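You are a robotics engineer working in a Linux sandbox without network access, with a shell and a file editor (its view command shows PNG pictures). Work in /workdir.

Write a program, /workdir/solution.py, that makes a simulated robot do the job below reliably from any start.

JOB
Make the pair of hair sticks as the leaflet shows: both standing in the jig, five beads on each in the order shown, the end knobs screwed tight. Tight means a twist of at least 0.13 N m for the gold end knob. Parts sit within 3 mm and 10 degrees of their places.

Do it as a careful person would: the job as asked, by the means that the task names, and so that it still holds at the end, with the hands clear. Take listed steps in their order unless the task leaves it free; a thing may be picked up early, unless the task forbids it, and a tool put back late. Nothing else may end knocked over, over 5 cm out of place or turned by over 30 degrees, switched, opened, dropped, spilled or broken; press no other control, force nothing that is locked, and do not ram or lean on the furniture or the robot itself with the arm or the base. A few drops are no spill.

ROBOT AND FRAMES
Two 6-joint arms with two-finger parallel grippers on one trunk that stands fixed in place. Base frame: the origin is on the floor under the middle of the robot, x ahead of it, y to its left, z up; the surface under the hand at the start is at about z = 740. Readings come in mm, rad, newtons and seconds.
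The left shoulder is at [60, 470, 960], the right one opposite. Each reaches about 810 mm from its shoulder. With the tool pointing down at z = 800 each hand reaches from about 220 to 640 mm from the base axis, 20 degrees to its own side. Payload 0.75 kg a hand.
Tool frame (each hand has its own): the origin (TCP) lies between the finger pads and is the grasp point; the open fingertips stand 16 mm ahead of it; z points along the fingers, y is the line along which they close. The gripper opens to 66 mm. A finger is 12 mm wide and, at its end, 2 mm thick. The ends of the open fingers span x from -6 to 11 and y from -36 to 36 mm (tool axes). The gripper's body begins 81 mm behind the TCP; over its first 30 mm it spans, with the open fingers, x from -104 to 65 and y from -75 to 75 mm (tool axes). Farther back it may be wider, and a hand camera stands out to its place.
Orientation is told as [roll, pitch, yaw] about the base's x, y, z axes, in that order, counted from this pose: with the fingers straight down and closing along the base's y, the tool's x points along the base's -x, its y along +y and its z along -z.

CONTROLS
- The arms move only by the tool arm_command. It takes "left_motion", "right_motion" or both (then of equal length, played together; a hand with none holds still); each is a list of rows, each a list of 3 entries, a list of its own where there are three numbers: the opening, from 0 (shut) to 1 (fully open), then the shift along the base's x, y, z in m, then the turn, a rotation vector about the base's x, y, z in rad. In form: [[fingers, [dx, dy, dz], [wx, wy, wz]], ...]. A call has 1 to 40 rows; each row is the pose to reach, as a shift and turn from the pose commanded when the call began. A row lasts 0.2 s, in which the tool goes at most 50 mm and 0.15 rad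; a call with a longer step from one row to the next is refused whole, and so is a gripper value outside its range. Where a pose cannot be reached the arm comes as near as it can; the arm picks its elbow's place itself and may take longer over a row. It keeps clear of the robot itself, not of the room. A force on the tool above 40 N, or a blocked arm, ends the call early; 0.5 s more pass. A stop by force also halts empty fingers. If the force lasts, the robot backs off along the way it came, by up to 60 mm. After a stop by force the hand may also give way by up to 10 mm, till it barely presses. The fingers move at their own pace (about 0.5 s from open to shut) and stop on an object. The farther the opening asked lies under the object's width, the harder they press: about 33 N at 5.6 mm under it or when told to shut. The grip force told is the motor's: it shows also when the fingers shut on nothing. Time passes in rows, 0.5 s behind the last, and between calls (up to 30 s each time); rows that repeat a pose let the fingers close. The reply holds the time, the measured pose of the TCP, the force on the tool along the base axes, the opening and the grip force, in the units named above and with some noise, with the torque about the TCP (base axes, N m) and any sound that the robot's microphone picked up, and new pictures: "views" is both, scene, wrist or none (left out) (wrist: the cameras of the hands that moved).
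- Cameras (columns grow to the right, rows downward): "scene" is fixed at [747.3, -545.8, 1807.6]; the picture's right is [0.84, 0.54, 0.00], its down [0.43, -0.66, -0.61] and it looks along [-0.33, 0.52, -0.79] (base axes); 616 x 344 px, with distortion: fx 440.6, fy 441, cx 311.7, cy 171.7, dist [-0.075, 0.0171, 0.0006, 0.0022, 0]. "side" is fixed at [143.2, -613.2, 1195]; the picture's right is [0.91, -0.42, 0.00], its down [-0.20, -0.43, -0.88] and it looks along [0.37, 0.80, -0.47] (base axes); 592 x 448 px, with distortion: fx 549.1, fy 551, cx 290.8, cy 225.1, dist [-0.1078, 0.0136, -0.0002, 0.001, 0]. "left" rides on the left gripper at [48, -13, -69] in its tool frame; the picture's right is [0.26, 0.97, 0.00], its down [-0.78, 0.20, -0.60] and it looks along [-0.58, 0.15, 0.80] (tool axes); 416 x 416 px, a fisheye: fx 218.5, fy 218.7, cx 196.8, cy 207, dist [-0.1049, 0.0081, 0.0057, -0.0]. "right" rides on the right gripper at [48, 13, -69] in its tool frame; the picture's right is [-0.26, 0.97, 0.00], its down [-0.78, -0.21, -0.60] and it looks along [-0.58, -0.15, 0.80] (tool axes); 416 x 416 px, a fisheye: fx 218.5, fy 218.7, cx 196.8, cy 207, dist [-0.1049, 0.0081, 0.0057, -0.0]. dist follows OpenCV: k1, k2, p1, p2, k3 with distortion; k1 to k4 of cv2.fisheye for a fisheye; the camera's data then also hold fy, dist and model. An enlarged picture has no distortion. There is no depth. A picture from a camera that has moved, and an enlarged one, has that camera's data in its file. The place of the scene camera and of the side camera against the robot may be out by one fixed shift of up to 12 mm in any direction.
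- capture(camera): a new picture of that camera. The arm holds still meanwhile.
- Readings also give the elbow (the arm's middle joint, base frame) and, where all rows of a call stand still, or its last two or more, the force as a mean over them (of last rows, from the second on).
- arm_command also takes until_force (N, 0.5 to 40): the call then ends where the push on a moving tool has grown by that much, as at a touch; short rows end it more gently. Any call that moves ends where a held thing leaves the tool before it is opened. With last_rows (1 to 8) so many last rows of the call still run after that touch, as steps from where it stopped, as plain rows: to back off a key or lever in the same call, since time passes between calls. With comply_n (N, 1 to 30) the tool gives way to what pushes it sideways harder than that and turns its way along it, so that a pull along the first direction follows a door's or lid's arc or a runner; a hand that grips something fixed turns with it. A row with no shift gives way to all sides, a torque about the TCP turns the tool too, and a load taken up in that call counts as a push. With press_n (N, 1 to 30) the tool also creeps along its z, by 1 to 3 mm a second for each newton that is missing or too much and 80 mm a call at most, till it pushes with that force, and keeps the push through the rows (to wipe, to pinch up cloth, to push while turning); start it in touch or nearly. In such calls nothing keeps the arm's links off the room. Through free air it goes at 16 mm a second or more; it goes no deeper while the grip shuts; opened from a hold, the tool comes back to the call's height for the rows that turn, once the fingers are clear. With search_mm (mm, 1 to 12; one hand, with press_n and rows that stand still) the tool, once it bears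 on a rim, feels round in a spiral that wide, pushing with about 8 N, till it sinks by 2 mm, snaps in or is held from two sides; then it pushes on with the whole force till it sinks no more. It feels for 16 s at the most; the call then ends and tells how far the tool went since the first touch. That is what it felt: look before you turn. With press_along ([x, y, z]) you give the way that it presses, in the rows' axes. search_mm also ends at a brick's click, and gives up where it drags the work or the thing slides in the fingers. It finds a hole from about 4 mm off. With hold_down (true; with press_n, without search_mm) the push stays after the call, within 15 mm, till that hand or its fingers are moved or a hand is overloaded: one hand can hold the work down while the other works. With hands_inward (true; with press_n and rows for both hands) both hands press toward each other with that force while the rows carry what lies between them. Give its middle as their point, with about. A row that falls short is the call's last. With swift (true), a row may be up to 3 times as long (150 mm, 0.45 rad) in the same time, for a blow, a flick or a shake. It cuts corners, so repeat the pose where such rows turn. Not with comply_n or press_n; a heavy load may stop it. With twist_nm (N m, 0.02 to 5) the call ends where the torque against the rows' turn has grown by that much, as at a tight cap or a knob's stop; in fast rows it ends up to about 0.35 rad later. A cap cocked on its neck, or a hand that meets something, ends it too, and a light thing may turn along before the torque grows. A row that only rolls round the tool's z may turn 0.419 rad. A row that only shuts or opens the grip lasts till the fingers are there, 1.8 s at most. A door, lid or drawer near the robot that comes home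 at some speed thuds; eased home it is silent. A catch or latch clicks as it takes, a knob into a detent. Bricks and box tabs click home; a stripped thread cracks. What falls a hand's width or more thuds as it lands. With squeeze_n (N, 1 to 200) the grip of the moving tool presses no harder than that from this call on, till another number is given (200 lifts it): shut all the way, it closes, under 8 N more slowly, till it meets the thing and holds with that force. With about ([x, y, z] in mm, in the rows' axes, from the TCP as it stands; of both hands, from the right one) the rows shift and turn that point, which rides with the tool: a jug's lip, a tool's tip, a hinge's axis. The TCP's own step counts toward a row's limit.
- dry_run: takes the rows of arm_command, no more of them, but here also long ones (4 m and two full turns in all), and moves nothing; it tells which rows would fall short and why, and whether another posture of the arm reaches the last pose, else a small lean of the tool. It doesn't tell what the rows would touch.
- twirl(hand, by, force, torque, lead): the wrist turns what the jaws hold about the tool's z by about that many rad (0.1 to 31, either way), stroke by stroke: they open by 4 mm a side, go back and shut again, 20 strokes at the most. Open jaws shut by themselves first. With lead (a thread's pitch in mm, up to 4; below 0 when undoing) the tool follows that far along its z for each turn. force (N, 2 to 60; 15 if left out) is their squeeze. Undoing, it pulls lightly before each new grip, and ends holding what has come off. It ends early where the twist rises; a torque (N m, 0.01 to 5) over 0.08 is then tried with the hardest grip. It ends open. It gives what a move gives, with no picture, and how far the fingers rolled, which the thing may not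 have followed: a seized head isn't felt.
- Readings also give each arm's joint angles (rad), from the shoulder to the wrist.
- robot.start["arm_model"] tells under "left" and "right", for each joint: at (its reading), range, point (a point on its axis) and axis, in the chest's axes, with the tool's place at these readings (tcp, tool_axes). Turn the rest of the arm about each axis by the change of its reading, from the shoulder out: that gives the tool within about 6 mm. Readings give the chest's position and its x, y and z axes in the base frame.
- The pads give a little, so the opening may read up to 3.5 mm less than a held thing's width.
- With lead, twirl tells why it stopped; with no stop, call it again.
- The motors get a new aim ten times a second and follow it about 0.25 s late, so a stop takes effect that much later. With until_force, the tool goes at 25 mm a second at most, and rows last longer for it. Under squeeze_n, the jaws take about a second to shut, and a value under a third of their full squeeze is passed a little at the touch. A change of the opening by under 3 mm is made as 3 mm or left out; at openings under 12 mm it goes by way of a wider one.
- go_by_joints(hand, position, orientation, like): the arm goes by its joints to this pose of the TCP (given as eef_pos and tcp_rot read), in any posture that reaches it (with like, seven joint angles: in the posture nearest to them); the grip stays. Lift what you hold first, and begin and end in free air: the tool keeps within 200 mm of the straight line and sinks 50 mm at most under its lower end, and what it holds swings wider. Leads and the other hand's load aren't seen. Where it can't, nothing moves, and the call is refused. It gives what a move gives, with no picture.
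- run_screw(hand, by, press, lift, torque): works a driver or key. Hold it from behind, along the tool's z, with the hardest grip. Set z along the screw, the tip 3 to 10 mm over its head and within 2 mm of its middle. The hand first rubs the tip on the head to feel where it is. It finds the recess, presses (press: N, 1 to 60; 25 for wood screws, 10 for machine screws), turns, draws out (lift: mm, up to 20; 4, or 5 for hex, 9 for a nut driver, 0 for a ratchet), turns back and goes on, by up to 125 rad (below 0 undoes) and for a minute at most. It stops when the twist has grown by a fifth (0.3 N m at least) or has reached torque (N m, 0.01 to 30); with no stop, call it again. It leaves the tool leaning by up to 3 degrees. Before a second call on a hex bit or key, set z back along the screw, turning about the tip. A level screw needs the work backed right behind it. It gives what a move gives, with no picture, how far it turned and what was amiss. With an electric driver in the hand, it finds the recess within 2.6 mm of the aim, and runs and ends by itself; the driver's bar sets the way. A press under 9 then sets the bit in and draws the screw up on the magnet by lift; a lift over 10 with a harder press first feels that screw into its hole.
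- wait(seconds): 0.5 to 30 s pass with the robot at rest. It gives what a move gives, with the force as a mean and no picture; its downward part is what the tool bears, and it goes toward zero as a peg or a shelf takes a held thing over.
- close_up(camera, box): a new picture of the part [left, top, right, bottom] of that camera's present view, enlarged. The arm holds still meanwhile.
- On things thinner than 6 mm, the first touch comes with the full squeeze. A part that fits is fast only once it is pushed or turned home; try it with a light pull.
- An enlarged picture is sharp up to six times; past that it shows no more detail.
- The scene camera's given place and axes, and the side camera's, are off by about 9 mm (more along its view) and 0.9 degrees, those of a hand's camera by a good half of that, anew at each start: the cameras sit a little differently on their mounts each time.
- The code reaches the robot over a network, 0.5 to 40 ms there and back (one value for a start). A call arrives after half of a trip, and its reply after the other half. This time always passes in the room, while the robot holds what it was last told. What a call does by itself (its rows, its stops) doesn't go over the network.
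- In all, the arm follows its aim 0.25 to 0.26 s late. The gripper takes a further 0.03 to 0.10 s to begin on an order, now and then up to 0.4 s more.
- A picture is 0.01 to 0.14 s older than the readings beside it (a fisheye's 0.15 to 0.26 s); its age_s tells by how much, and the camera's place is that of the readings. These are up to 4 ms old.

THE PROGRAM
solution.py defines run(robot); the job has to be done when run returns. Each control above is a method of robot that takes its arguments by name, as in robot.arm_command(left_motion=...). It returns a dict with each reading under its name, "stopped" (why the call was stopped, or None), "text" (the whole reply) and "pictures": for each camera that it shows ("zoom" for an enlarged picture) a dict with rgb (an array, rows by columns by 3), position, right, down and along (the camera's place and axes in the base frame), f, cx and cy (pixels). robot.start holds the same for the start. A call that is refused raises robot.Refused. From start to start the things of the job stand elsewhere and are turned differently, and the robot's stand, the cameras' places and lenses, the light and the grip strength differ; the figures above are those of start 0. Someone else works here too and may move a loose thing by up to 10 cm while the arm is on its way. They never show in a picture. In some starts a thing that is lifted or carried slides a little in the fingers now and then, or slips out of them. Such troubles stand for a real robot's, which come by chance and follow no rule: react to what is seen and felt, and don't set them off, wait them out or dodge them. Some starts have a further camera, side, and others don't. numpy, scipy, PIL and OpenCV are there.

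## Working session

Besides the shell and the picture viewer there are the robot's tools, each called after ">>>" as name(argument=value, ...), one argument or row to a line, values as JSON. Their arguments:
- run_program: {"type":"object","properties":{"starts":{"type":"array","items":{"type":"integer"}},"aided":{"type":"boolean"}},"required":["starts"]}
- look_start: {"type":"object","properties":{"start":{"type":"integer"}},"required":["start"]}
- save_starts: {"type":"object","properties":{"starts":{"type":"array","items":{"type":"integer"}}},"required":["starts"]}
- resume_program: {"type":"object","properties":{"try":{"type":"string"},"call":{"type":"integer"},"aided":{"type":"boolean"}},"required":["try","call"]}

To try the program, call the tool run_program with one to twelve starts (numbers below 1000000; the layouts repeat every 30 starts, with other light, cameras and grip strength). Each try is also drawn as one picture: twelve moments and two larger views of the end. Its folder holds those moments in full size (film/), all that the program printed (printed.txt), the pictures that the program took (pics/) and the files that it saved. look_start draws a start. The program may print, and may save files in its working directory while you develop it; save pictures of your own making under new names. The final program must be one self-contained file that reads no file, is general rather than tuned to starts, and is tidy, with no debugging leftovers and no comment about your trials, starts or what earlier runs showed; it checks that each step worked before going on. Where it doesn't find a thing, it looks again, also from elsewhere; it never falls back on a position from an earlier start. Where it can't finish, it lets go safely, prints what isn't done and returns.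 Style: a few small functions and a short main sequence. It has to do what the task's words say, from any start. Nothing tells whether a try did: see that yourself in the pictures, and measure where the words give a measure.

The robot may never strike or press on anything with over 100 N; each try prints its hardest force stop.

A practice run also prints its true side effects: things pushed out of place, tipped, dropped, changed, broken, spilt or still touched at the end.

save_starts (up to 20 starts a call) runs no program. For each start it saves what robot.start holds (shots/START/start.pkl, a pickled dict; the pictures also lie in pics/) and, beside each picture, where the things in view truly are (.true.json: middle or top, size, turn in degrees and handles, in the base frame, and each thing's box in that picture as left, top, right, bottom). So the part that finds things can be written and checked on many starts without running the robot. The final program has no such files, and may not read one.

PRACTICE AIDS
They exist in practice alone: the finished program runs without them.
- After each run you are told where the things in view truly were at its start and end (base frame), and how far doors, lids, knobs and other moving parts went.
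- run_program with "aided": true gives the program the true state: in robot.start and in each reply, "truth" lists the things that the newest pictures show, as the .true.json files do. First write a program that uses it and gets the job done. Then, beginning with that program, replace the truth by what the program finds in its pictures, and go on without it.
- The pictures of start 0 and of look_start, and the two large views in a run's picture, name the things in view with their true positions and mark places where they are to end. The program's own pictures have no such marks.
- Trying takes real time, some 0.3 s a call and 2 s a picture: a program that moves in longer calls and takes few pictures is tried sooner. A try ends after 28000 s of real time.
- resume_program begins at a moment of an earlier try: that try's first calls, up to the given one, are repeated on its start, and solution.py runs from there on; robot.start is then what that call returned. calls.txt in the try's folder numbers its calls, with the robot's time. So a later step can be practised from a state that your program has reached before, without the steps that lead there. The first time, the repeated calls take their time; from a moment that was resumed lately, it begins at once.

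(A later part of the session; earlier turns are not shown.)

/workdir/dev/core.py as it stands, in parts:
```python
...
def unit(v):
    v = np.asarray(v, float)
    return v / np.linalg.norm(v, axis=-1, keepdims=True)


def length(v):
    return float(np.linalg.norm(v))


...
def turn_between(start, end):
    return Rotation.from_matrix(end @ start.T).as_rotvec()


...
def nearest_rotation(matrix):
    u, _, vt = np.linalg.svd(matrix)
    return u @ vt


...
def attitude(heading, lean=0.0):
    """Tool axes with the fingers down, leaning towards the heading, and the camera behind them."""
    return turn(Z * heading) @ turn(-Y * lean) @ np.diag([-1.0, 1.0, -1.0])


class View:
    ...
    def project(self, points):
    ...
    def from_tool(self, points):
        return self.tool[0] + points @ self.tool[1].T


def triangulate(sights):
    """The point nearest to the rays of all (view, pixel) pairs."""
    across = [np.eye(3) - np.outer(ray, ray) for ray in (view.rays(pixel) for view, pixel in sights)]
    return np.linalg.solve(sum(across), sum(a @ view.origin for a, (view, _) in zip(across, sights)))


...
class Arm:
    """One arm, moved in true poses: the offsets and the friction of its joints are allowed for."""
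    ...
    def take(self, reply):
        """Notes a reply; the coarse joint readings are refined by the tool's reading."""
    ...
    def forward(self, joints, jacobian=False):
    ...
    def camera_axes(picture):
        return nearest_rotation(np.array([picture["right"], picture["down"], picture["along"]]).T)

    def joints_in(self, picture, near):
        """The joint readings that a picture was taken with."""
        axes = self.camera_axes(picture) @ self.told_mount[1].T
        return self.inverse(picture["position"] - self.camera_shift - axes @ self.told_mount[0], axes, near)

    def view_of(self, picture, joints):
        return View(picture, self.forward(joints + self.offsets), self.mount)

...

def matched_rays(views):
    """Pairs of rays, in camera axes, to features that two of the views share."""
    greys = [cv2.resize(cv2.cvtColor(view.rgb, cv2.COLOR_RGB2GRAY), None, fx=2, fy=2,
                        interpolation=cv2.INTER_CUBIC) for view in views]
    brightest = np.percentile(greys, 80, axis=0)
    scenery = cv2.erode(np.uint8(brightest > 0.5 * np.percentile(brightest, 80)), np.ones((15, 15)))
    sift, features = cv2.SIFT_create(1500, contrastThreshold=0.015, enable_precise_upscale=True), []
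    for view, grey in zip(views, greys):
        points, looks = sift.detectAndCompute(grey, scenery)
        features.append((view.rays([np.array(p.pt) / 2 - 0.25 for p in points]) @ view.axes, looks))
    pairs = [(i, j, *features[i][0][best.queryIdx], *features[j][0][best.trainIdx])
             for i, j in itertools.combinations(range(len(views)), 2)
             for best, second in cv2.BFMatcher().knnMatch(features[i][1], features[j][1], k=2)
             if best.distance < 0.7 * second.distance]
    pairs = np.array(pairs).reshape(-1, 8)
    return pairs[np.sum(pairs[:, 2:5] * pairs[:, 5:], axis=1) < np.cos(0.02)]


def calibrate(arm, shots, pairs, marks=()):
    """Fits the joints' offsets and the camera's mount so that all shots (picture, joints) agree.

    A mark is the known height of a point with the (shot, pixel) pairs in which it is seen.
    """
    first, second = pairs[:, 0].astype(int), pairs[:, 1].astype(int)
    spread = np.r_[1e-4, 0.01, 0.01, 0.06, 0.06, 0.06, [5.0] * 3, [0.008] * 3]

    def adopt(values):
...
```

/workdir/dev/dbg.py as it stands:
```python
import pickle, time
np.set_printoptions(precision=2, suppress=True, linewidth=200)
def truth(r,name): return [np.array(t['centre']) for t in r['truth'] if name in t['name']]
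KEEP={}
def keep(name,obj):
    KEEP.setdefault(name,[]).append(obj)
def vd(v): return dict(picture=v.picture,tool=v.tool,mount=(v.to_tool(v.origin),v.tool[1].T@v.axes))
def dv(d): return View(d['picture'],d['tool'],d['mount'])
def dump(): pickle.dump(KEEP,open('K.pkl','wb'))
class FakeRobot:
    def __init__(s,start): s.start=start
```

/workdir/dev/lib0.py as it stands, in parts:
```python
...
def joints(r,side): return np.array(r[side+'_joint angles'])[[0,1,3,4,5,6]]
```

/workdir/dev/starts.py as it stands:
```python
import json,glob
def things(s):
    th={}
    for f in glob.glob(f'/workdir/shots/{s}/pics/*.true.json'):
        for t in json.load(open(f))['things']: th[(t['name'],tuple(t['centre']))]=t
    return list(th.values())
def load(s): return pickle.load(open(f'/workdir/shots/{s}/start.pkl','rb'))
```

```bash
cd /workdir && cat runs/014_start3/log.txt
```

```text
A [-0.6  3.  -0.3] |    [-0.2 -1.3  0.8]    [ 0.6  0.1 -0.3]    [-0.5 -0.3  0.7]    [-0.2 -1.   1. ]    [ 0.2 -0.3 -0.5]    [-0.7 -0.4  0.1]
  down    [ 1.   0.3 -2.6]    [ 1.5  0.2 -5.4]    [ 1.7  0.5 -6.9]    [ 1.2  1.1 -8.5]
A [ 1.5 -0.7 -0.9] |    [-1.4  0.7 -1. ]    [0.2 0.5 3.1]    [0.2 1.1 2.1]    [ 0.7 -0.8 -0.5]    [ 0.1 -0.4  0.5]    [ 0.7  2.  -0.1]
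  down    [-0.8  0.4 -1.6]    [-1.6  0.3 -3.5]    [-2.2  0.9 -4.8]    [-2.5  1.5 -9.9]
A [ 1.6 -0.1  1.5] |    [-0.7 -0.5  0.2]    [ 0.5  0.8 -0.1]    [-1.7  1.  -1.4]    [-0.7 -0.3 -0.9]    [-0.1 -1.   0.4]    [ 0.5  1.3 -0.5]
  down    [ 0.4 -0.1 -0.7]    [ 1.  -0.3 -2.3]    [ 0.9 -0.4 -3.5]    [ 0.9 -0.9 -3.6]
A [ 0.4  1.6 -1.6] |    [-1.8 -2.4  0.3]    [ 0.9  1.1 -1.4]    [0.  1.2 0.3]    [ 1.  -0.5  1.4]    [-1.6 -1.2 -2.5]    [1.3 0.9 1.3]
  down    [ 0.4  1.  -1.7]    [ 1.   1.4 -0.7]    [ 1.5  2.3 -4.4]    [ 2.4  1.7 -5.7]
A [0.6 0.3 2.1] |    [-0.2  0.2 -0.6]    [-0.8  0.7 -0.1]    [-0.2 -1.   1.4]    [-0.2 -1.3 -0.9]    [ 0.4 -0.1  0.4]    [ 0.4  0.8 -0.1]
  down    [ 0.3 -0.1 -4.5]    [ 0.6 -0.4 -5.2]    [ 1.1 -0.8 -8.5]    [  1.9  -0.8 -10.7]
B [0.4 1.5 0.4] |    [-0.9 -0.2  0.6]    [0.7 0.1 1.5]    [-0.2 -0.5  1.8]    [-0.1 -0.   2.2]    [ 0.6 -1.4  2.9]    [1.9 0.1 2.8]
  down    [-0.7 -0.2 -3.9]    [-0.5 -0.1 -9.7]    [ -1.9  -1.3 -11.3]    [ -2.9  -1.5 -14.1]
B [ 0.6 -3.5 -2.6] |    [-0.5  0.1 -4.8]    [-1.9  0.8 -8.4]    [ -0.5   0.3 -10.1]    [ -2.    2.1 -12.4]    [ -1.8   0.9 -13.2]    [ -0.4   0.5 -13.6]
  down    [-0.6  0.9 -1.6]    [-2.7  2.8 -4.7]    [-4.1  4.5 -9.4]    [ -5.5   5.7 -13.6]
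B [-1.6  0.2  2.9] |    [0.7 0.3 3.4]    [-1.  -0.4  3.2]    [0.1 0.6 2.9]    [ 0.3 -0.   3.1]    [-0.7  0.7  3. ]    [-0.4  0.5  3.2]
  down    [-1.5  0.3 -1.5]    [-2.5  0.1 -2.9]    [-3.9  1.  -4.5]    [-4.9  2.2 -5.5]
B [-0.2  2.1 -0.1] |    [-0.9 -1.1  0.9]    [0.6 0.  1.3]    [-0.4 -0.3  1. ]    [-0.2  0.1  0.3]    [-0.6  0.4 -1. ]    [-2.3  1.  -3.5]
  down    [-1.3  1.1 -1.8]    [-2.3  1.4 -3.1]    [-2.3  3.1 -5. ]    [-1.7  3.5 -7.8]
B [ 0.4  1.  -0.6] |    [ 0.2  0.2 -0.3]    [ 0.3 -0.7  0.2]    [ 0.3 -0.9 -0.2]    [ 0.5  0.5 -0.4]    [-0.5  0.6 -1.5]    [-0.5  1.3 -1.9]
  down    [-0.8 -0.1 -1.6]    [-1.2 -0.6 -3.5]    [-1.3 -1.2 -6.2]    [-1.6 -0.9 -9.9]
C [-2.  -0.7 -0.4] |    [-0.8  0.2  0.1]    [ 1.  -0.7  1.3]    [ 0.4 -0.4  1.2]    [0.3 1.3 0.7]    [-0.4 -0.   1. ]    [-0.7  0.8 -0.6]
  down    [ 0.9  1.1 -0.8]    [ 2.   1.6 -4.1]    [ 2.6  1.5 -6.1]    [ 3.7  2.9 -7. ]
C [ 0.9  1.1 -1.9] |    [ 0.5 -0.4 -1.4]    [-0.3  0.3  2.1]    [ 1.  -0.6  5.5]    [ 0.3 -0.5  7. ]    [ 1.  -0.5  9.2]    [ 0.5 -1.1  9.3]
  down    [ 0.  -0.2 -3.4]    [ 0.4 -0.6 -7.3]    [ 1.  -1.2 -9.9]    [  2.8  -2.6 -14.8]
C [1.1 0.5 1.3] |    [0.  0.2 1.3]    [ 0.7 -0.7  2.1]    [ 0.1 -0.   1.9]    [ 0.6 -0.8  2.4]    [-0.1 -0.4  2.5]    [ 0.4 -0.4  2.7]
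  down    [-0.1  0.1 -0.2]    [ 0.1  0.5 -1.8]    [ 0.6  0.2 -2.8]    [ 1.2  0.2 -4.3]
C [-0.8 -2.5 -0.3] |    [ 0.  -0.4 -1.2]    [-0.1  2.4 -3.3]    [ 0.9  1.2 -3.2]    [-0.6  0.7 -4.3]    [-0.2  1.2 -4.6]    [ 0.8  0.7 -3.8]
  down    [-0.2  0.7 -2.9]    [-0.2  0.8 -3.2]    [ 0.2  1.4 -3.7]    [ 0.2  1.7 -4.3]
C [-0.4  1.  -0.2] |    [0.6 1.8 0.2]    [-0.  -0.5  0.7]    [ 0.6 -0.4  0.7]    [ 0.8 -0.2  0.9]    [-0.1  0.7  0.9]    [0.9 0.5 1.3]
  down    [ 1.   1.3 -1.3]    [ 2.7  1.3 -2.1]    [ 3.3  1.2 -3.8]    [ 4.1  1.2 -5.9]
```

```bash
cd /workdir && cat > tmp/a.py <<'E'
exec(open('dev/core.py').read()); exec(open('dev/dbg.py').read()); exec(open('dev/starts.py').read())
np.set_printoptions(precision=2)
K=pickle.load(open('runs/011_start3/K.pkl','rb'))
L=Arm(FakeRobot(load(3)),'left')
def tq(L,r):
    L.take(r); J=L.forward(L.joints,True)[2]
    return J[:3].T@L.force/1000+J[3:].T@np.array(r[L.side+'_ft_torque'])
E=[];T=[]
for aim,r in K['ramp']+K['still']:
    T.append(tq(L,r)); E.append((aim-L.joints)*1000)
E=np.array(E);T=np.array(T)
for i in range(0,len(E),3): print(E[i],T[i])
for j in range(6):
    c=np.polyfit(T[:,j],E[:,j],1); print(j,c,np.std(np.polyval(c,T[:,j])-E[:,j]),np.std(E[:,j]))
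for s in (0,8):
  K=pickle.load(open(f'runs/012_start{s}/K.pkl','rb'))
  for side in ('left','right'):
    L=Arm(FakeRobot(load(s)),side); D=K[side]; E=[];T=[]
    for aim,w,r in D: T.append(tq(L,r)); E.append((aim-L.joints)*1000)
    E=np.array(E).reshape(-1,4,6);T=np.array(T).reshape(-1,4,6); Tm=T.mean(1)
    E=(E-E.mean(1,keepdims=True)).reshape(-1,6);T=(T-T.mean(1,keepdims=True)).reshape(-1,6)
    k=(E*T).sum(0)/(T*T).sum(0); print(k,(E-k*T).std(0),'mean T in mrad',(Tm*k).mean(0),(Tm*k).std(0))
E
python3 tmp/a.py
```

```text
[  5.28   4.91 -11.7  -14.13   5.59  13.18] [-0.14 -1.57 -1.56 -0.04 -0.58  0.01]
[  6.55  -1.18 -16.17 -11.15  11.22  13.92] [-0.49 -1.79 -2.3  -0.18 -1.19 -0.04]
[  5.53  -7.63 -13.73  -8.99  13.76  13.19] [-0.02 -0.77 -2.11 -0.01 -1.49 -0.04]
[  5.99 -13.22  -9.77  -7.99   9.63  15.01] [ 0.32 -1.28 -2.32  0.09 -1.45 -0.04]
[  7.28 -19.24 -12.34 -12.78  11.09  18.27] [-0.19 -0.65 -1.79 -0.05 -1.32 -0.01]
[  4.83 -24.6   -9.65  -9.74   9.48  16.99] [-0.62 -0.88 -2.63 -0.2  -1.92 -0.04]
[  5.83 -29.01 -12.48 -10.91  11.77  14.  ] [-0.28 -0.38 -2.92 -0.1  -2.41 -0.04]
[  2.73 -27.74 -15.67 -12.6    8.54  11.18] [ 0.05  1.53  0.72 -0.06 -0.14 -0.02]
[  1.72 -20.87 -20.48 -16.82   7.15   8.09] [ 0.64  0.32 -0.63  0.23 -0.58  0.01]
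[  4.44 -13.65 -25.53 -19.01   8.44  10.98] [ 0.43  0.53  0.66  0.13  0.4  -0.01]
[  3.37  -6.63 -24.67 -16.78   2.94   7.18] [0.46 2.34 2.89 0.13 1.48 0.04]
[  3.03  -0.45 -18.99 -16.61   0.44   6.3 ] [-0.24  1.59  2.65 -0.1   1.62  0.01]
[  0.6    5.85 -19.73 -12.92   4.54   3.95] [0.41 1.39 3.34 0.12 2.28 0.04]
[  3.41   7.18 -16.7  -16.75   7.08   4.3 ] [0.07 0.01 0.52 0.04 0.51 0.02]
[  2.45   5.26 -15.84 -12.9    1.24   9.02] [ 0.13  0.95  2.69 -0.03  1.97 -0.04]
[  2.66   5.67 -15.38 -19.08   2.05   6.16] [ 0.11  1.63  3.24  0.01  2.11 -0.04]
[  2.83   5.05 -14.1  -16.01  -0.83   6.83] [-0.07  1.94  3.67 -0.    2.35  0.05]
[  2.92   8.09 -17.94 -19.98   5.28   6.91] [-0.07  0.51  2.06  0.07  1.63  0.06]
[  1.61   4.74 -18.87 -16.12   3.45   3.99] [-0.12  0.3   1.58 -0.02  1.38  0.02]
[  4.68   4.14 -13.01 -20.14  -0.8   14.09] [-0.1   1.47  3.39  0.02  2.27  0.01]
[  3.84   6.5  -18.43 -17.05   1.52  11.24] [ 0.14  1.54  3.34  0.04  2.22 -0.01]
[  6.99  -0.11 -11.26 -16.96   6.08  16.14] [-0.25  0.39  0.71 -0.1   0.36 -0.  ]
[  6.05  -6.85 -10.03 -13.86   5.18  16.31] [-0.31  0.87  1.04 -0.14  0.48 -0.02]
[  7.11 -12.73 -14.59 -13.03  11.41  19.05] [ 0.32 -0.18 -1.06  0.04 -0.9  -0.03]
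[  7.19 -19.01 -13.37 -12.78  13.82  11.17] [-0.35 -0.91 -2.5  -0.19 -1.87 -0.07]
[  7.84 -23.96 -10.79 -11.97   9.32  15.09] [ 0.02 -0.19 -1.49  0.   -1.31 -0.02]
[  5.95 -29.63 -15.85 -10.59  15.27  14.06] [-0.05 -0.72 -3.21 -0.07 -2.46 -0.03]
[  6.56 -30.45 -15.05 -11.75  13.42  16.21] [-0.43 -0.4  -2.64 -0.19 -2.15 -0.05]
[  6.36 -29.26 -16.4  -11.82  13.5   16.18] [-0.3   0.3  -1.94 -0.13 -1.86 -0.02]
[  6.15 -28.51 -17.33 -11.88  13.25  16.16] [-0.11  0.16 -1.7  -0.06 -1.56 -0.03]
[  6.05 -27.02 -18.8  -11.91  13.48  16.15] [-0.26  0.41 -1.43 -0.13 -1.43 -0.04]
0 [-3.18  4.74] 1.921274350660008 2.163608776100549
1 [  3.32 -11.16] 13.49043530088547 13.844806509207526
2 [ -0.94 -15.99] 3.611102843518223 4.099365361271113
3 [ -9.55 -13.77] 2.739176534034449 2.950880301293013
4 [-2.65  7.4 ] 2.0383174280463443 4.459882916502161
5 [-77.78  11.27] 3.7471883208735517 4.508424151093708
[ -0.92  24.25  -3.17  -9.54  -2.16 -77.79] [ 2.28 12.12  3.24  3.01  3.19  2.77] mean T in mrad [ 0.02  6.91 -0.05  0.12  0.23  0.02] [0.11 2.92 0.45 0.45 0.22 1.19]
[ -2.14  12.67  -3.36 -19.52  -2.14 -86.53] [ 1.96 18.83  2.7   2.79  2.76  2.58] mean T in mrad [-0.08  3.78 -0.16 -0.14  0.2  -0.04] [0.22 1.58 0.33 0.79 0.12 0.97]
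[ -1.85  21.75  -2.77  -5.88  -2.66 -77.1 ] [ 2.42 11.68  2.99  3.16  2.4   2.6 ] mean T in mrad [-0.03  5.95 -0.15 -0.09  0.18 -0.4 ] [0.26 4.54 0.58 0.27 0.29 0.73]
[ -3.98  21.08  -3.17 -11.97  -2.36 -95.86] [ 2.78 15.93  3.44  3.    2.27  3.61] mean T in mrad [-0.06  5.73 -0.01 -0.03  0.24  0.25] [0.34 3.46 0.71 0.36 0.25 1.31]
```

```bash
cd /workdir && cat dev/e4.py && cat > tmp/a.py <<'E'
exec(open('dev/core.py').read()); exec(open('dev/dbg.py').read()); exec(open('dev/starts.py').read())
K=pickle.load(open('runs/009_start3/K.pkl','rb')); print({k:len(v) for k,v in K.items()})
ims=[p['rgb'] for p,j in K['shots'][0]]
ims+= [ims[0]*0]*2
cv2.imwrite('tmp/m.png',np.vstack([np.hstack(ims[i:i+4]) for i in (0,4,8)])[...,::-1])
E
python3 tmp/a.py
```

```text
def run(robot):
    try: main(robot)
    finally: dump()
def main(robot):
    L=Arm(robot,'left'); Rr=Arm(robot,'right'); keep('start',robot.start)
    Rr.move(stations(Rr)[0])
    shots=survey(L,stations(L)); keep('shots',shots); keep('told',(L.told_mount,L.camera_shift))
    t=time.time(); pairs=matched_rays([L.view_of(*s) for s in shots]); t1=time.time()
    n=calibrate(L,shots,pairs); print(n,len(pairs),t1-t,time.time()-t1,np.degrees(L.offsets),L.mount[0]-L.told_mount[0])
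    m=np.mean(truth(robot.start,'stick'),0); jig=m+[52,-222,56]
    rng=np.random.default_rng(0)
    slot=jig+[0,-38,0]
    R=attitude(L.heading_to(slot),0.35)
    L.move((slot+[0,0,150],R)); print('move err',L.position-slot-[0,0,150])
    for i in range(6):
        p=slot+[0,0,135]+rng.normal(size=3)*1.5; c=L.reply['clock']
        L.settle(p,R,0.5); print('settle',L.position-p,round(L.reply['clock']-c,1),end=' ')
        L.move((p-[0,0,15],R),step=5); print('down',L.position-p+[0,0,15],end=' ')
        L.take(robot.wait(seconds=2)); print('wait',L.position-p+[0,0,15])
    L.move((jig+[30,-38,50],attitude(-0.5,0.0))); keep('slot',vd(L.look())); keep('slot',vd(L.look_closely(slot,15)))
    L.move((jig+[0,38,35],attitude(-0.3,0.2))); keep('slot',vd(L.look())); keep('slot',vd(L.look_closely(jig+[0,38,0],15)))
    L.move((jig+[0,100,80],attitude(-0.3,0.2)))
    s=truth(robot.start,'stick')[1]
    L.move((s+[30,80,50],attitude(0,0.0))); keep('stick',vd(L.look())); keep('stick',vd(L.look_closely(s+[0,85,0],20)))
    L.move((s+[30,80,30],attitude(0,0.7))); keep('stick',vd(L.look())); keep('stick',vd(L.look_closely(s+[0,85,0],20)))
    L.move((s+[20,-80,40],attitude(0,0.0))); keep('stick',vd(L.look())); keep('stick',vd(L.look_closely(s+[0,-90,0],12)))
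    keep('stick',vd(L.look_closely(s+[0,-20,0],20)))
    for k in truth(robot.start,'knob'):
        L.move((k+[0,0,70],attitude(-0.2,0.0)))
        L.move((k+[0,0,32],attitude(-0.2,0.7))); keep('knob',vd(L.look_closely(k,18)))
    L.move((k+[0,0,100],attitude(-0.2,0.0)))
    for g in (66,30,10): L.grip(g); keep('fing',(L.width,vd(L.look_closely(L.position+L.rotation[:,2]*10,45))))
    r=robot.dry_run(left_motion=[[1,[0.02*i,0,0],[0,0,0]] for i in range(1,12)]); print(r['text'][:600]); print(L.position)
{'start': 1, 'shots': 1, 'told': 1, 'slot': 4, 'stick': 7, 'knob': 1}
```

View /workdir/tmp/m.png

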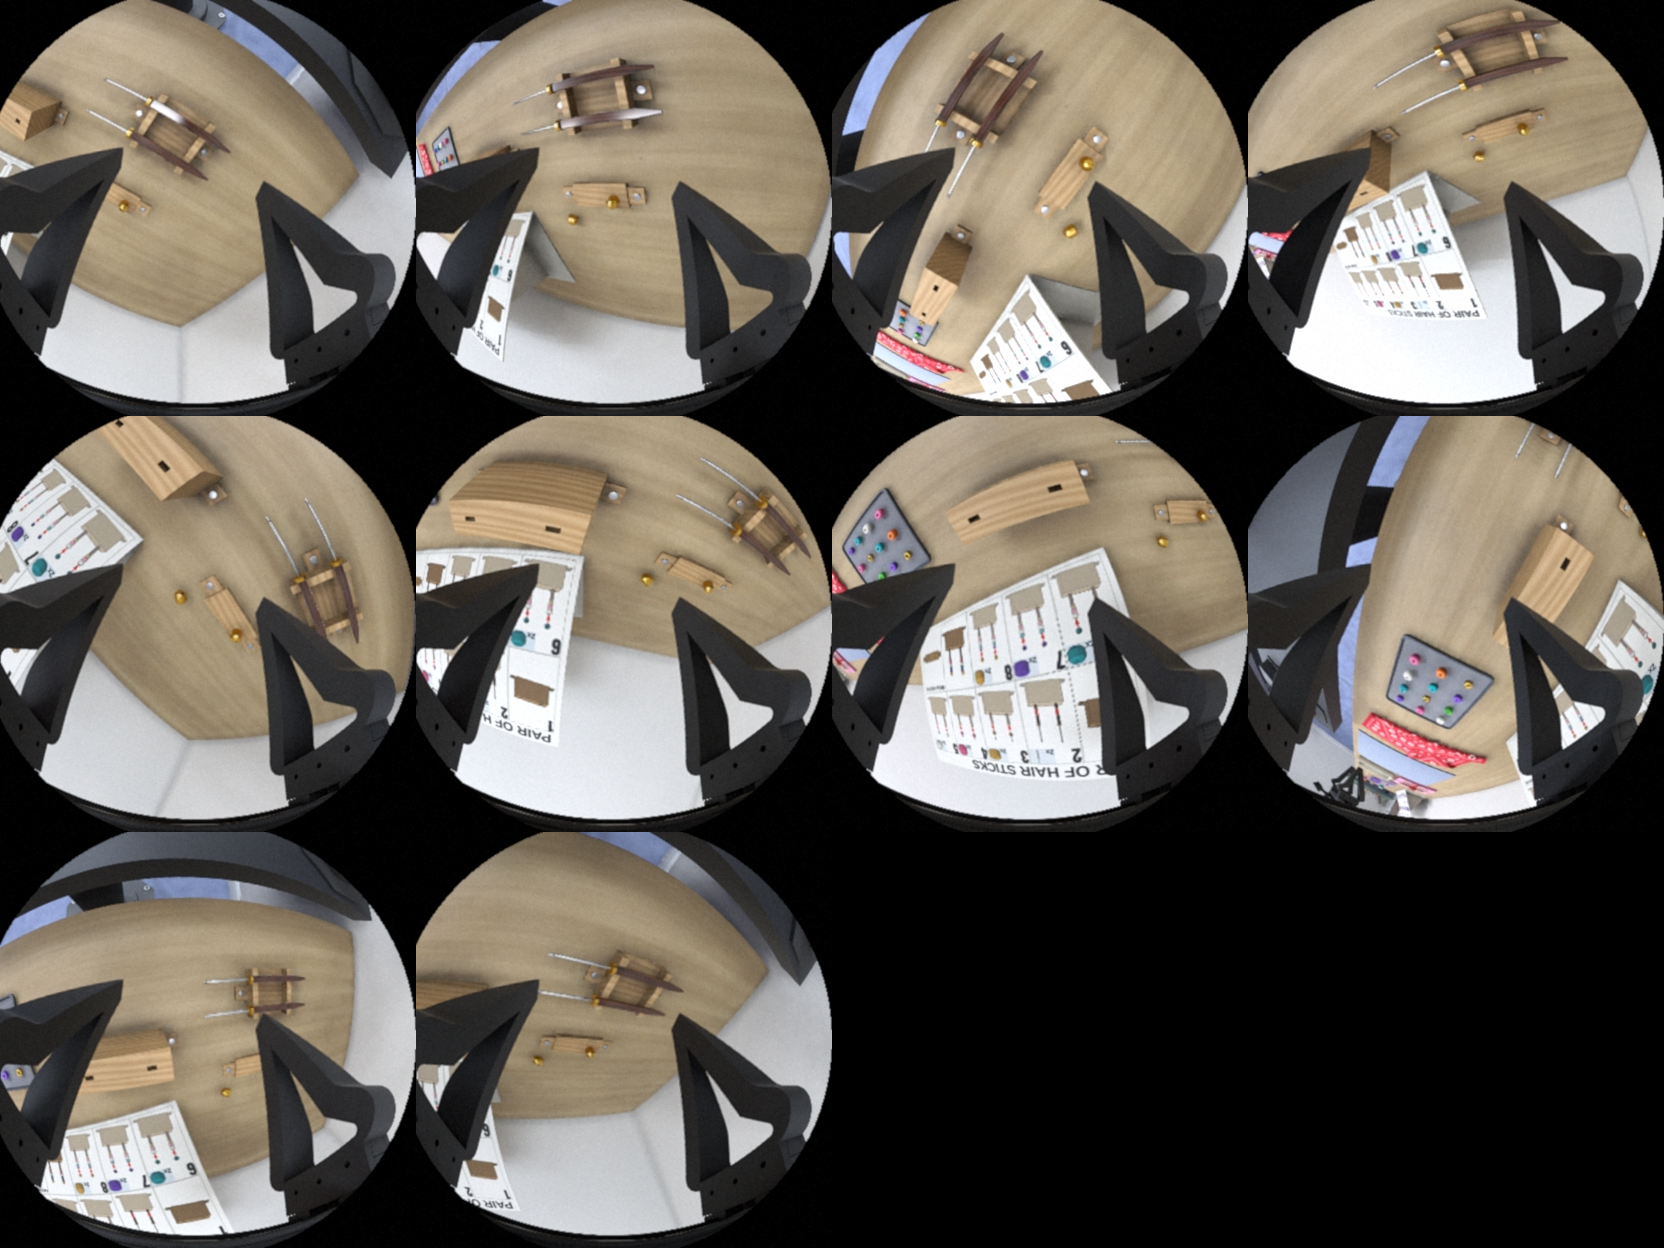

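```bash
cd /workdir && cat > tmp/a.py <<'E'
exec(open('dev/core.py').read()); exec(open('dev/dbg.py').read()); exec(open('dev/starts.py').read())
K=pickle.load(open('runs/009_start3/K.pkl','rb'))
L=Arm(FakeRobot(K['start'][0]),'left'); L.told_mount,L.camera_shift=K['told'][0]; L.mount=L.told_mount
shots=K['shots'][0]; views=[L.view_of(*s) for s in shots]
def rect(view,axes,f=330,half=400):
    u,v=np.meshgrid(np.arange(-half,half),np.arange(-half,half))
    rays=np.stack([u/f,v/f,np.ones(u.shape)],-1)@axes.T
    px=view.project(view.origin+rays).astype(np.float32)
    return cv2.remap(view.rgb,px[...,0],px[...,1],cv2.INTER_CUBIC)
ims=[cv2.resize(rect(v,attitude(0,l)),(330,330),interpolation=cv2.INTER_AREA) for l in (0,1.1) for v in views]
cv2.imwrite('tmp/m.png',np.vstack([np.hstack(ims[i:i+5]) for i in (0,5,10,15)])[...,::-1])
for s in range(30):
    print(s,[(t['name'],t['centre'],t.get('size'),t.get('turn_deg',t.get('turn'))) for t in things(s) if 'leaf' in t['name']][:1], np.mean([t['centre'] for t in things(s) if 'stick' in t['name']],0))
E
python3 tmp/a.py
```

```text
0 [] [412. 302. 764.]
1 [] [462. 302. 764.]
2 [] [362. 302. 764.]
3 [] [362. 302. 764.]
4 [] [412. 352. 764.]
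5 [] [412. 302. 764.]
6 [] [362. 402. 764.]
7 [] [362. 302. 764.]
8 [] [312. 352. 764.]
9 [] [312. 402. 764.]
10 [] [362. 302. 764.]
11 [] [362. 302. 764.]
12 [] [362. 302. 764.]
13 [] [362. 302. 764.]
14 [] [362. 302. 764.]
15 [] [462. 302. 764.]
16 [] [362. 302. 764.]
17 [] [362. 302. 764.]
18 [] [412. 352. 764.]
19 [] [312. 402. 764.]
20 [] [412. 402. 764.]
21 [] [362. 302. 764.]
22 [] [412. 302. 764.]
23 [] [462. 302. 764.]
24 [] [312. 352. 764.]
25 [] [462. 302. 764.]
26 [] [362. 302. 764.]
27 [] [362. 352. 764.]
28 [] [362. 302. 764.]
29 [] [312. 302. 764.]
```

View /workdir/tmp/m.png

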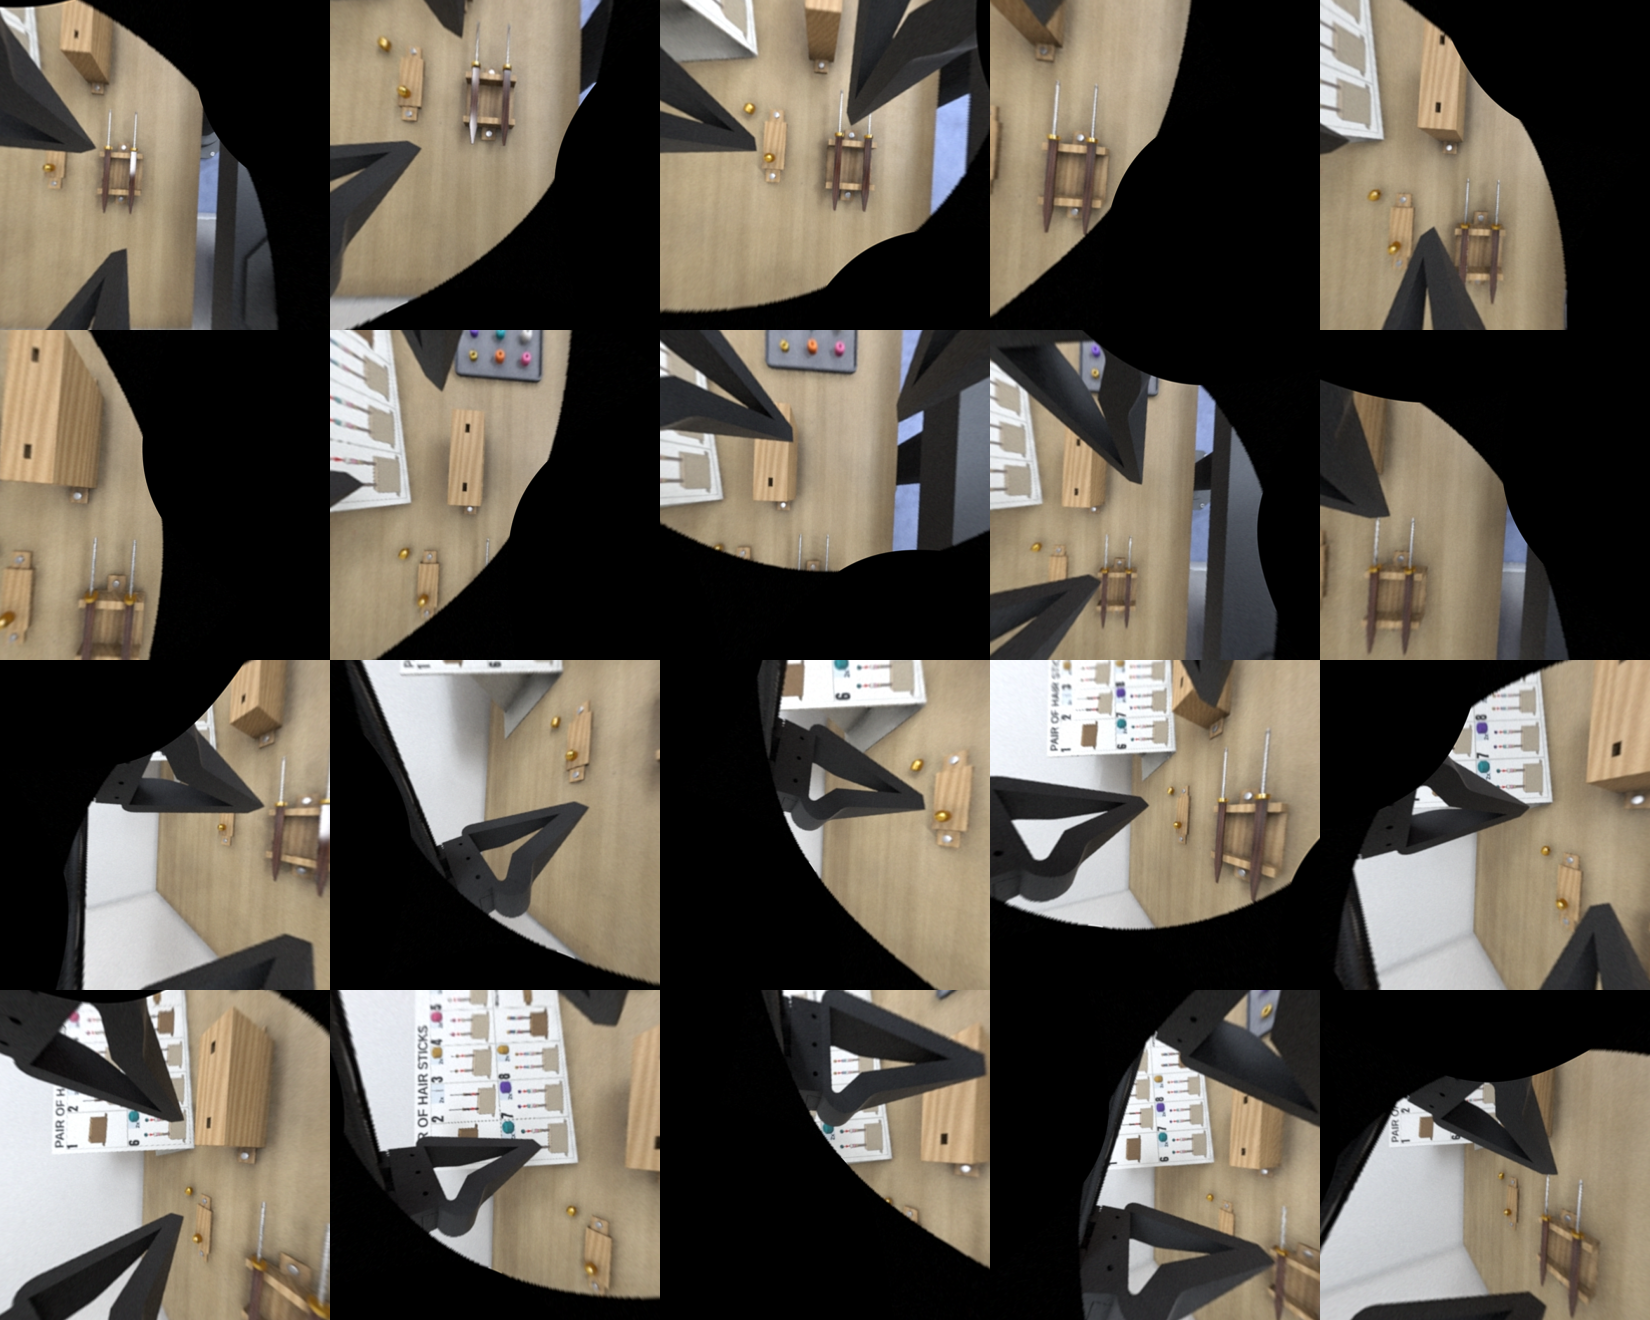

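```bash
cd /workdir && python3 - <<'E'
s=open('dev/core.py').read()
a=s.index('def matched_rays(views):'); b=s.index('def calibrate(')
s=s[:a]+'''def steady_picture(views):
    """What all views of a hand camera share: the dark fingers on a light ground."""
    return np.percentile([cv2.cvtColor(view.rgb, cv2.COLOR_RGB2GRAY) for view in views], 85, axis=0)


def matched_rays(views, facing):
    """Rows (view, view, ray, ray) for features seen twice, found in pictures redrawn to face one way."""
    steady = steady_picture(views)
    scenery = cv2.erode(np.uint8(steady > 0.5 * np.percentile(steady, 80)), np.ones((9, 9)))
    grid = np.stack([*np.meshgrid(*[np.arange(-450, 450) / 360] * 2), np.ones((900, 900))], -1) @ facing.T
    sift, features = cv2.SIFT_create(2000, contrastThreshold=0.015, enable_precise_upscale=True), []
    for view in views:
        pixels = view.project(view.origin + grid).astype(np.float32)
        grey = cv2.remap(cv2.cvtColor(view.rgb, cv2.COLOR_RGB2GRAY), pixels, None, cv2.INTER_CUBIC)
        points = sift.detect(grey, cv2.remap(scenery, pixels, None, cv2.INTER_NEAREST))
        points = list({point.pt: point for point in points}.values())
        for point in points:
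            point.angle = 0.0
        if len(points) > 10:
            points, looks = sift.compute(grey, points)
            rays = unit([[(p.pt[0] - 450) / 360, (p.pt[1] - 450) / 360, 1] for p in points])
            features.append((views.index(view), rays @ facing.T @ view.axes, looks))
    return [(i, j, *rays_i[best.queryIdx], *rays_j[best.trainIdx])
            for (i, rays_i, looks_i), (j, rays_j, looks_j) in itertools.combinations(features, 2)
            for best, second in cv2.BFMatcher().knnMatch(looks_i, looks_j, k=2)
            if best.distance < 0.7 * second.distance]


'''+s[b:]
open('dev/core.py','w').write(s)
E
cat > tmp/a.py <<'E'
exec(open('dev/core.py').read()); exec(open('dev/dbg.py').read()); exec(open('dev/starts.py').read())
def gold(v,X):
    c=v.project(X); 
    if not (20<c[0]<396 and 20<c[1]<396): return None
    x0,y0=(c-12).astype(int); im=v.rgb[y0:y0+25,x0:x0+25].astype(float); m=(im[...,2]<0.36*im[...,0])&(im[...,0]>50)&(im[...,1]>.55*im[...,0])
    if m.sum()<25: return None
    return np.argwhere(m).mean(0)[::-1]+[x0,y0]
def check(L,shots,s):
    views=[L.view_of(*x) for x in shots]
    for t in {tuple(t['centre']) for t in things(s) if 'knob' in t['name']}:
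        S=[(v,gold(v,np.array(t))) for v in views]; S=[x for x in S if x[1] is not None]
        if len(S)>2:
            for k in range(3):
                P=triangulate(S); e=np.array([length(v.project(P)-p) for v,p in S]); S=[x for x,ee in zip(S,e) if ee<max(1,2*np.median(e))]
            print('   knob',len(S),P-t,np.median(e).round(2),end='')
    print()
def go(L,shots,s):
    L.offsets*=0; L.mount=L.told_mount
    t=time.time(); views=[L.view_of(*x) for x in shots]
    a=matched_rays(views,attitude(0,0)); b=matched_rays(views,attitude(0,1.2)); pairs=np.array(a+b); pairs=pairs[np.sum(pairs[:,2:5]*pairs[:,5:],1)<np.cos(.02)]; t1=time.time()
    n=calibrate(L,shots,pairs); print(len(shots),n,len(a),len(b),'%.1f %.1f'%(t1-t,time.time()-t1),np.degrees(L.offsets),L.mount[0]-L.told_mount[0],np.degrees(turn_between(L.told_mount[1],L.mount[1])),end='')
    check(L,shots,s)
K=pickle.load(open('runs/009_start3/K.pkl','rb'))
L=Arm(FakeRobot(K['start'][0]),'left'); L.told_mount,L.camera_shift=K['told'][0]; L.mount=L.told_mount
go(L,K['shots'][0],3)
for s in (0,1):
    start,S,V=pickle.load(open(f'runs/008_start{s}/S.pkl','rb'))
    L=Arm(FakeRobot(start),'left'); pictures=[p for r,p in V]; joints=[]
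    for r,p in V: L.take(r); joints.append(L.joints)
    arm=L; poses=[arm.forward(j) for j in joints]
    fit = np.linalg.lstsq(np.vstack([np.c_[axes, np.eye(3)] for _, axes in poses]),
                          np.hstack([p["position"] - at for p, (at, _) in zip(pictures, poses)]), rcond=None)[0]
    arm.told_mount = fit[:3], nearest_rotation(sum(axes.T @ arm.camera_axes(p) for p, (_, axes) in zip(pictures, poses)))
    arm.camera_shift = fit[3:]; print(fit)
    shots=[(picture, arm.joints_in(picture, near)) for picture, near in zip(pictures, joints)]
    go(L,shots,s); go(L,shots[:13],s); go(L,shots[13:],s)
E
python3 tmp/a.py
```

```text
10 1047 1031 1798 6.4 0.7 [ 0.   -0.21  0.12  2.02  2.34  1.68] [-0.38  4.12 -0.27] [ 0.37  0.03 -0.06]   knob 5 [-9.13 -3.13 -2.81] 0.3   knob 7 [-8.97 -5.11 -6.1 ] 0.56
[ 47.78 -12.65 -69.34  -1.28   0.37  -0.22]
26 15324 7959 24555 16.3 4.3 [-0.    0.04  0.05  4.06 -0.87 -0.96] [-8.93  4.83  3.66] [-0.08  0.42 -0.  ]   knob 15 [  1.01 -12.37  -6.93] 0.28   knob 15 [ -0.61 -11.35  -5.72] 0.74
13 4641 1565 7547 7.9 1.0 [-0.    0.01  0.11  4.06 -0.91 -0.96] [-8.84  4.92  3.67] [-0.05  0.42 -0.  ]   knob 9 [  0.72 -12.29  -7.19] 0.24   knob 8 [ -0.8  -11.49  -6.35] 0.62
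13 2724 2198 4297 7.8 1.4 [-0.   -0.14  0.01  4.11 -0.82 -0.99] [-8.69  4.5   3.69] [-0.16  0.38  0.  ]   knob 7 [  1.11 -13.02  -4.58] 0.3   knob 10 [ -3.17 -11.03   2.42] 2.31
[ 47.79 -12.61 -69.47   0.25  -1.22  -0.35]
26 17260 10987 27553 17.1 3.9 [ 0.    0.46  0.06 -1.36 -1.5   2.84] [-0.28  1.37  8.41] [-0.58 -0.25 -0.06]   knob 23 [ 5.27  5.64 -8.39] 0.35   knob 23 [ 4.37  5.76 -8.29] 0.44
13 5020 2215 8429 8.5 1.6 [-0.    0.32  0.11 -1.36 -1.53  2.8 ] [-0.38  1.64  8.57] [-0.53 -0.24 -0.06]   knob 12 [ 5.54  5.44 -7.51] 0.37   knob 12 [ 4.64  5.61 -7.35] 0.36
13 3088 2667 4744 8.5 0.9 [-0.    0.7   0.02 -1.39 -1.47  2.87] [-0.17  1.64  8.09] [-0.58 -0.28 -0.06]   knob 11 [  5.01   6.36 -10.26] 0.26   knob 11 [ 3.81  6.37 -9.7 ] 0.48
```

```bash
cd /workdir && cat > dev/calib_data.py <<'E'
def load_008(s):
    start,S,V=pickle.load(open(f'/workdir/runs/008_start{s}/S.pkl','rb'))
    arm=Arm(FakeRobot(start),'left'); pictures=[p for r,p in V]; joints=[]
    for r,p in V: arm.take(r); joints.append(arm.joints)
    poses=[arm.forward(j) for j in joints]
    fit = np.linalg.lstsq(np.vstack([np.c_[axes, np.eye(3)] for _, axes in poses]),
                          np.hstack([p["position"] - at for p, (at, _) in zip(pictures, poses)]), rcond=None)[0]
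    arm.told_mount = arm.mount= fit[:3], nearest_rotation(sum(axes.T @ arm.camera_axes(p) for p, (_, axes) in zip(pictures, poses)))
    arm.camera_shift = fit[3:]
    return arm,[(picture, arm.joints_in(picture, near)) for picture, near in zip(pictures, joints)]
def load_009():
    K=pickle.load(open('/workdir/runs/009_start3/K.pkl','rb'))
    L=Arm(FakeRobot(K['start'][0]),'left'); L.told_mount,L.camera_shift=K['told'][0]; L.mount=L.told_mount
    return L,K['shots'][0]
def get_pairs(L,shots):
    views=[L.view_of(*x) for x in shots]
    pairs=np.array(matched_rays(views,attitude(0,0))+matched_rays(views,attitude(0,1.2)))
    return pairs[np.sum(pairs[:,2:5]*pairs[:,5:],1)<np.cos(.02)]
def gold(v,X):
    c=v.project(X); 
    if not (20<c[0]<396 and 20<c[1]<396): return None
    x0,y0=(c-12).astype(int); im=v.rgb[y0:y0+25,x0:x0+25].astype(float); m=(im[...,2]<0.36*im[...,0])&(im[...,0]>50)&(im[...,1]>.55*im[...,0])
    if m.sum()<25: return None
    return np.argwhere(m).mean(0)[::-1]+[x0,y0]
def check(views,s):
    for t in {tuple(t['centre']) for t in things(s) if 'knob' in t['name']}:
        S=[(v,gold(v,np.array(t))) for v in views]; S=[x for x in S if x[1] is not None]
        if len(S)>2:
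            for k in range(3):
                P=triangulate(S); e=np.array([length(v.project(P)-p) for v,p in S]); S=[x for x,ee in zip(S,e) if ee<max(1,2*np.median(e))]
            print('   knob',len(S),P-t,np.median(e).round(2),end='')
    print()
E
cat > tmp/a.py <<'E'
for f in 'core dbg starts calib_data'.split(): exec(open(f'dev/{f}.py').read())
ims=[]; P={}
for s in (0,1,3):
    L,shots=load_008(s) if s<3 else load_009()
    pairs=get_pairs(L,shots); P[s]=pairs; calibrate(L,shots,pairs)
    views=[L.view_of(*x) for x in shots]; st=steady_picture(views); v=views[0]
    im=cv2.cvtColor(cv2.resize(np.uint8(np.clip(st*1.5,0,255)),None,fx=6,fy=6,interpolation=cv2.INTER_CUBIC),cv2.COLOR_GRAY2BGR)
    for x in (-6,6):
        for y in (-33,33,-35,35):
            p=v.project(v.from_tool(np.array([x,y,16.]))); cv2.circle(im,tuple(int(a) for a in (p+.5)*6-.5),3,(0,0,255),-1)
    ims.append(im[110*6:210*6,70*6:330*6])
pickle.dump(P,open('tmp/pairs.pkl','wb'))
cv2.imwrite('tmp/m.png',np.vstack(ims))
E
python3 tmp/a.py
```

```text
(no output)
```

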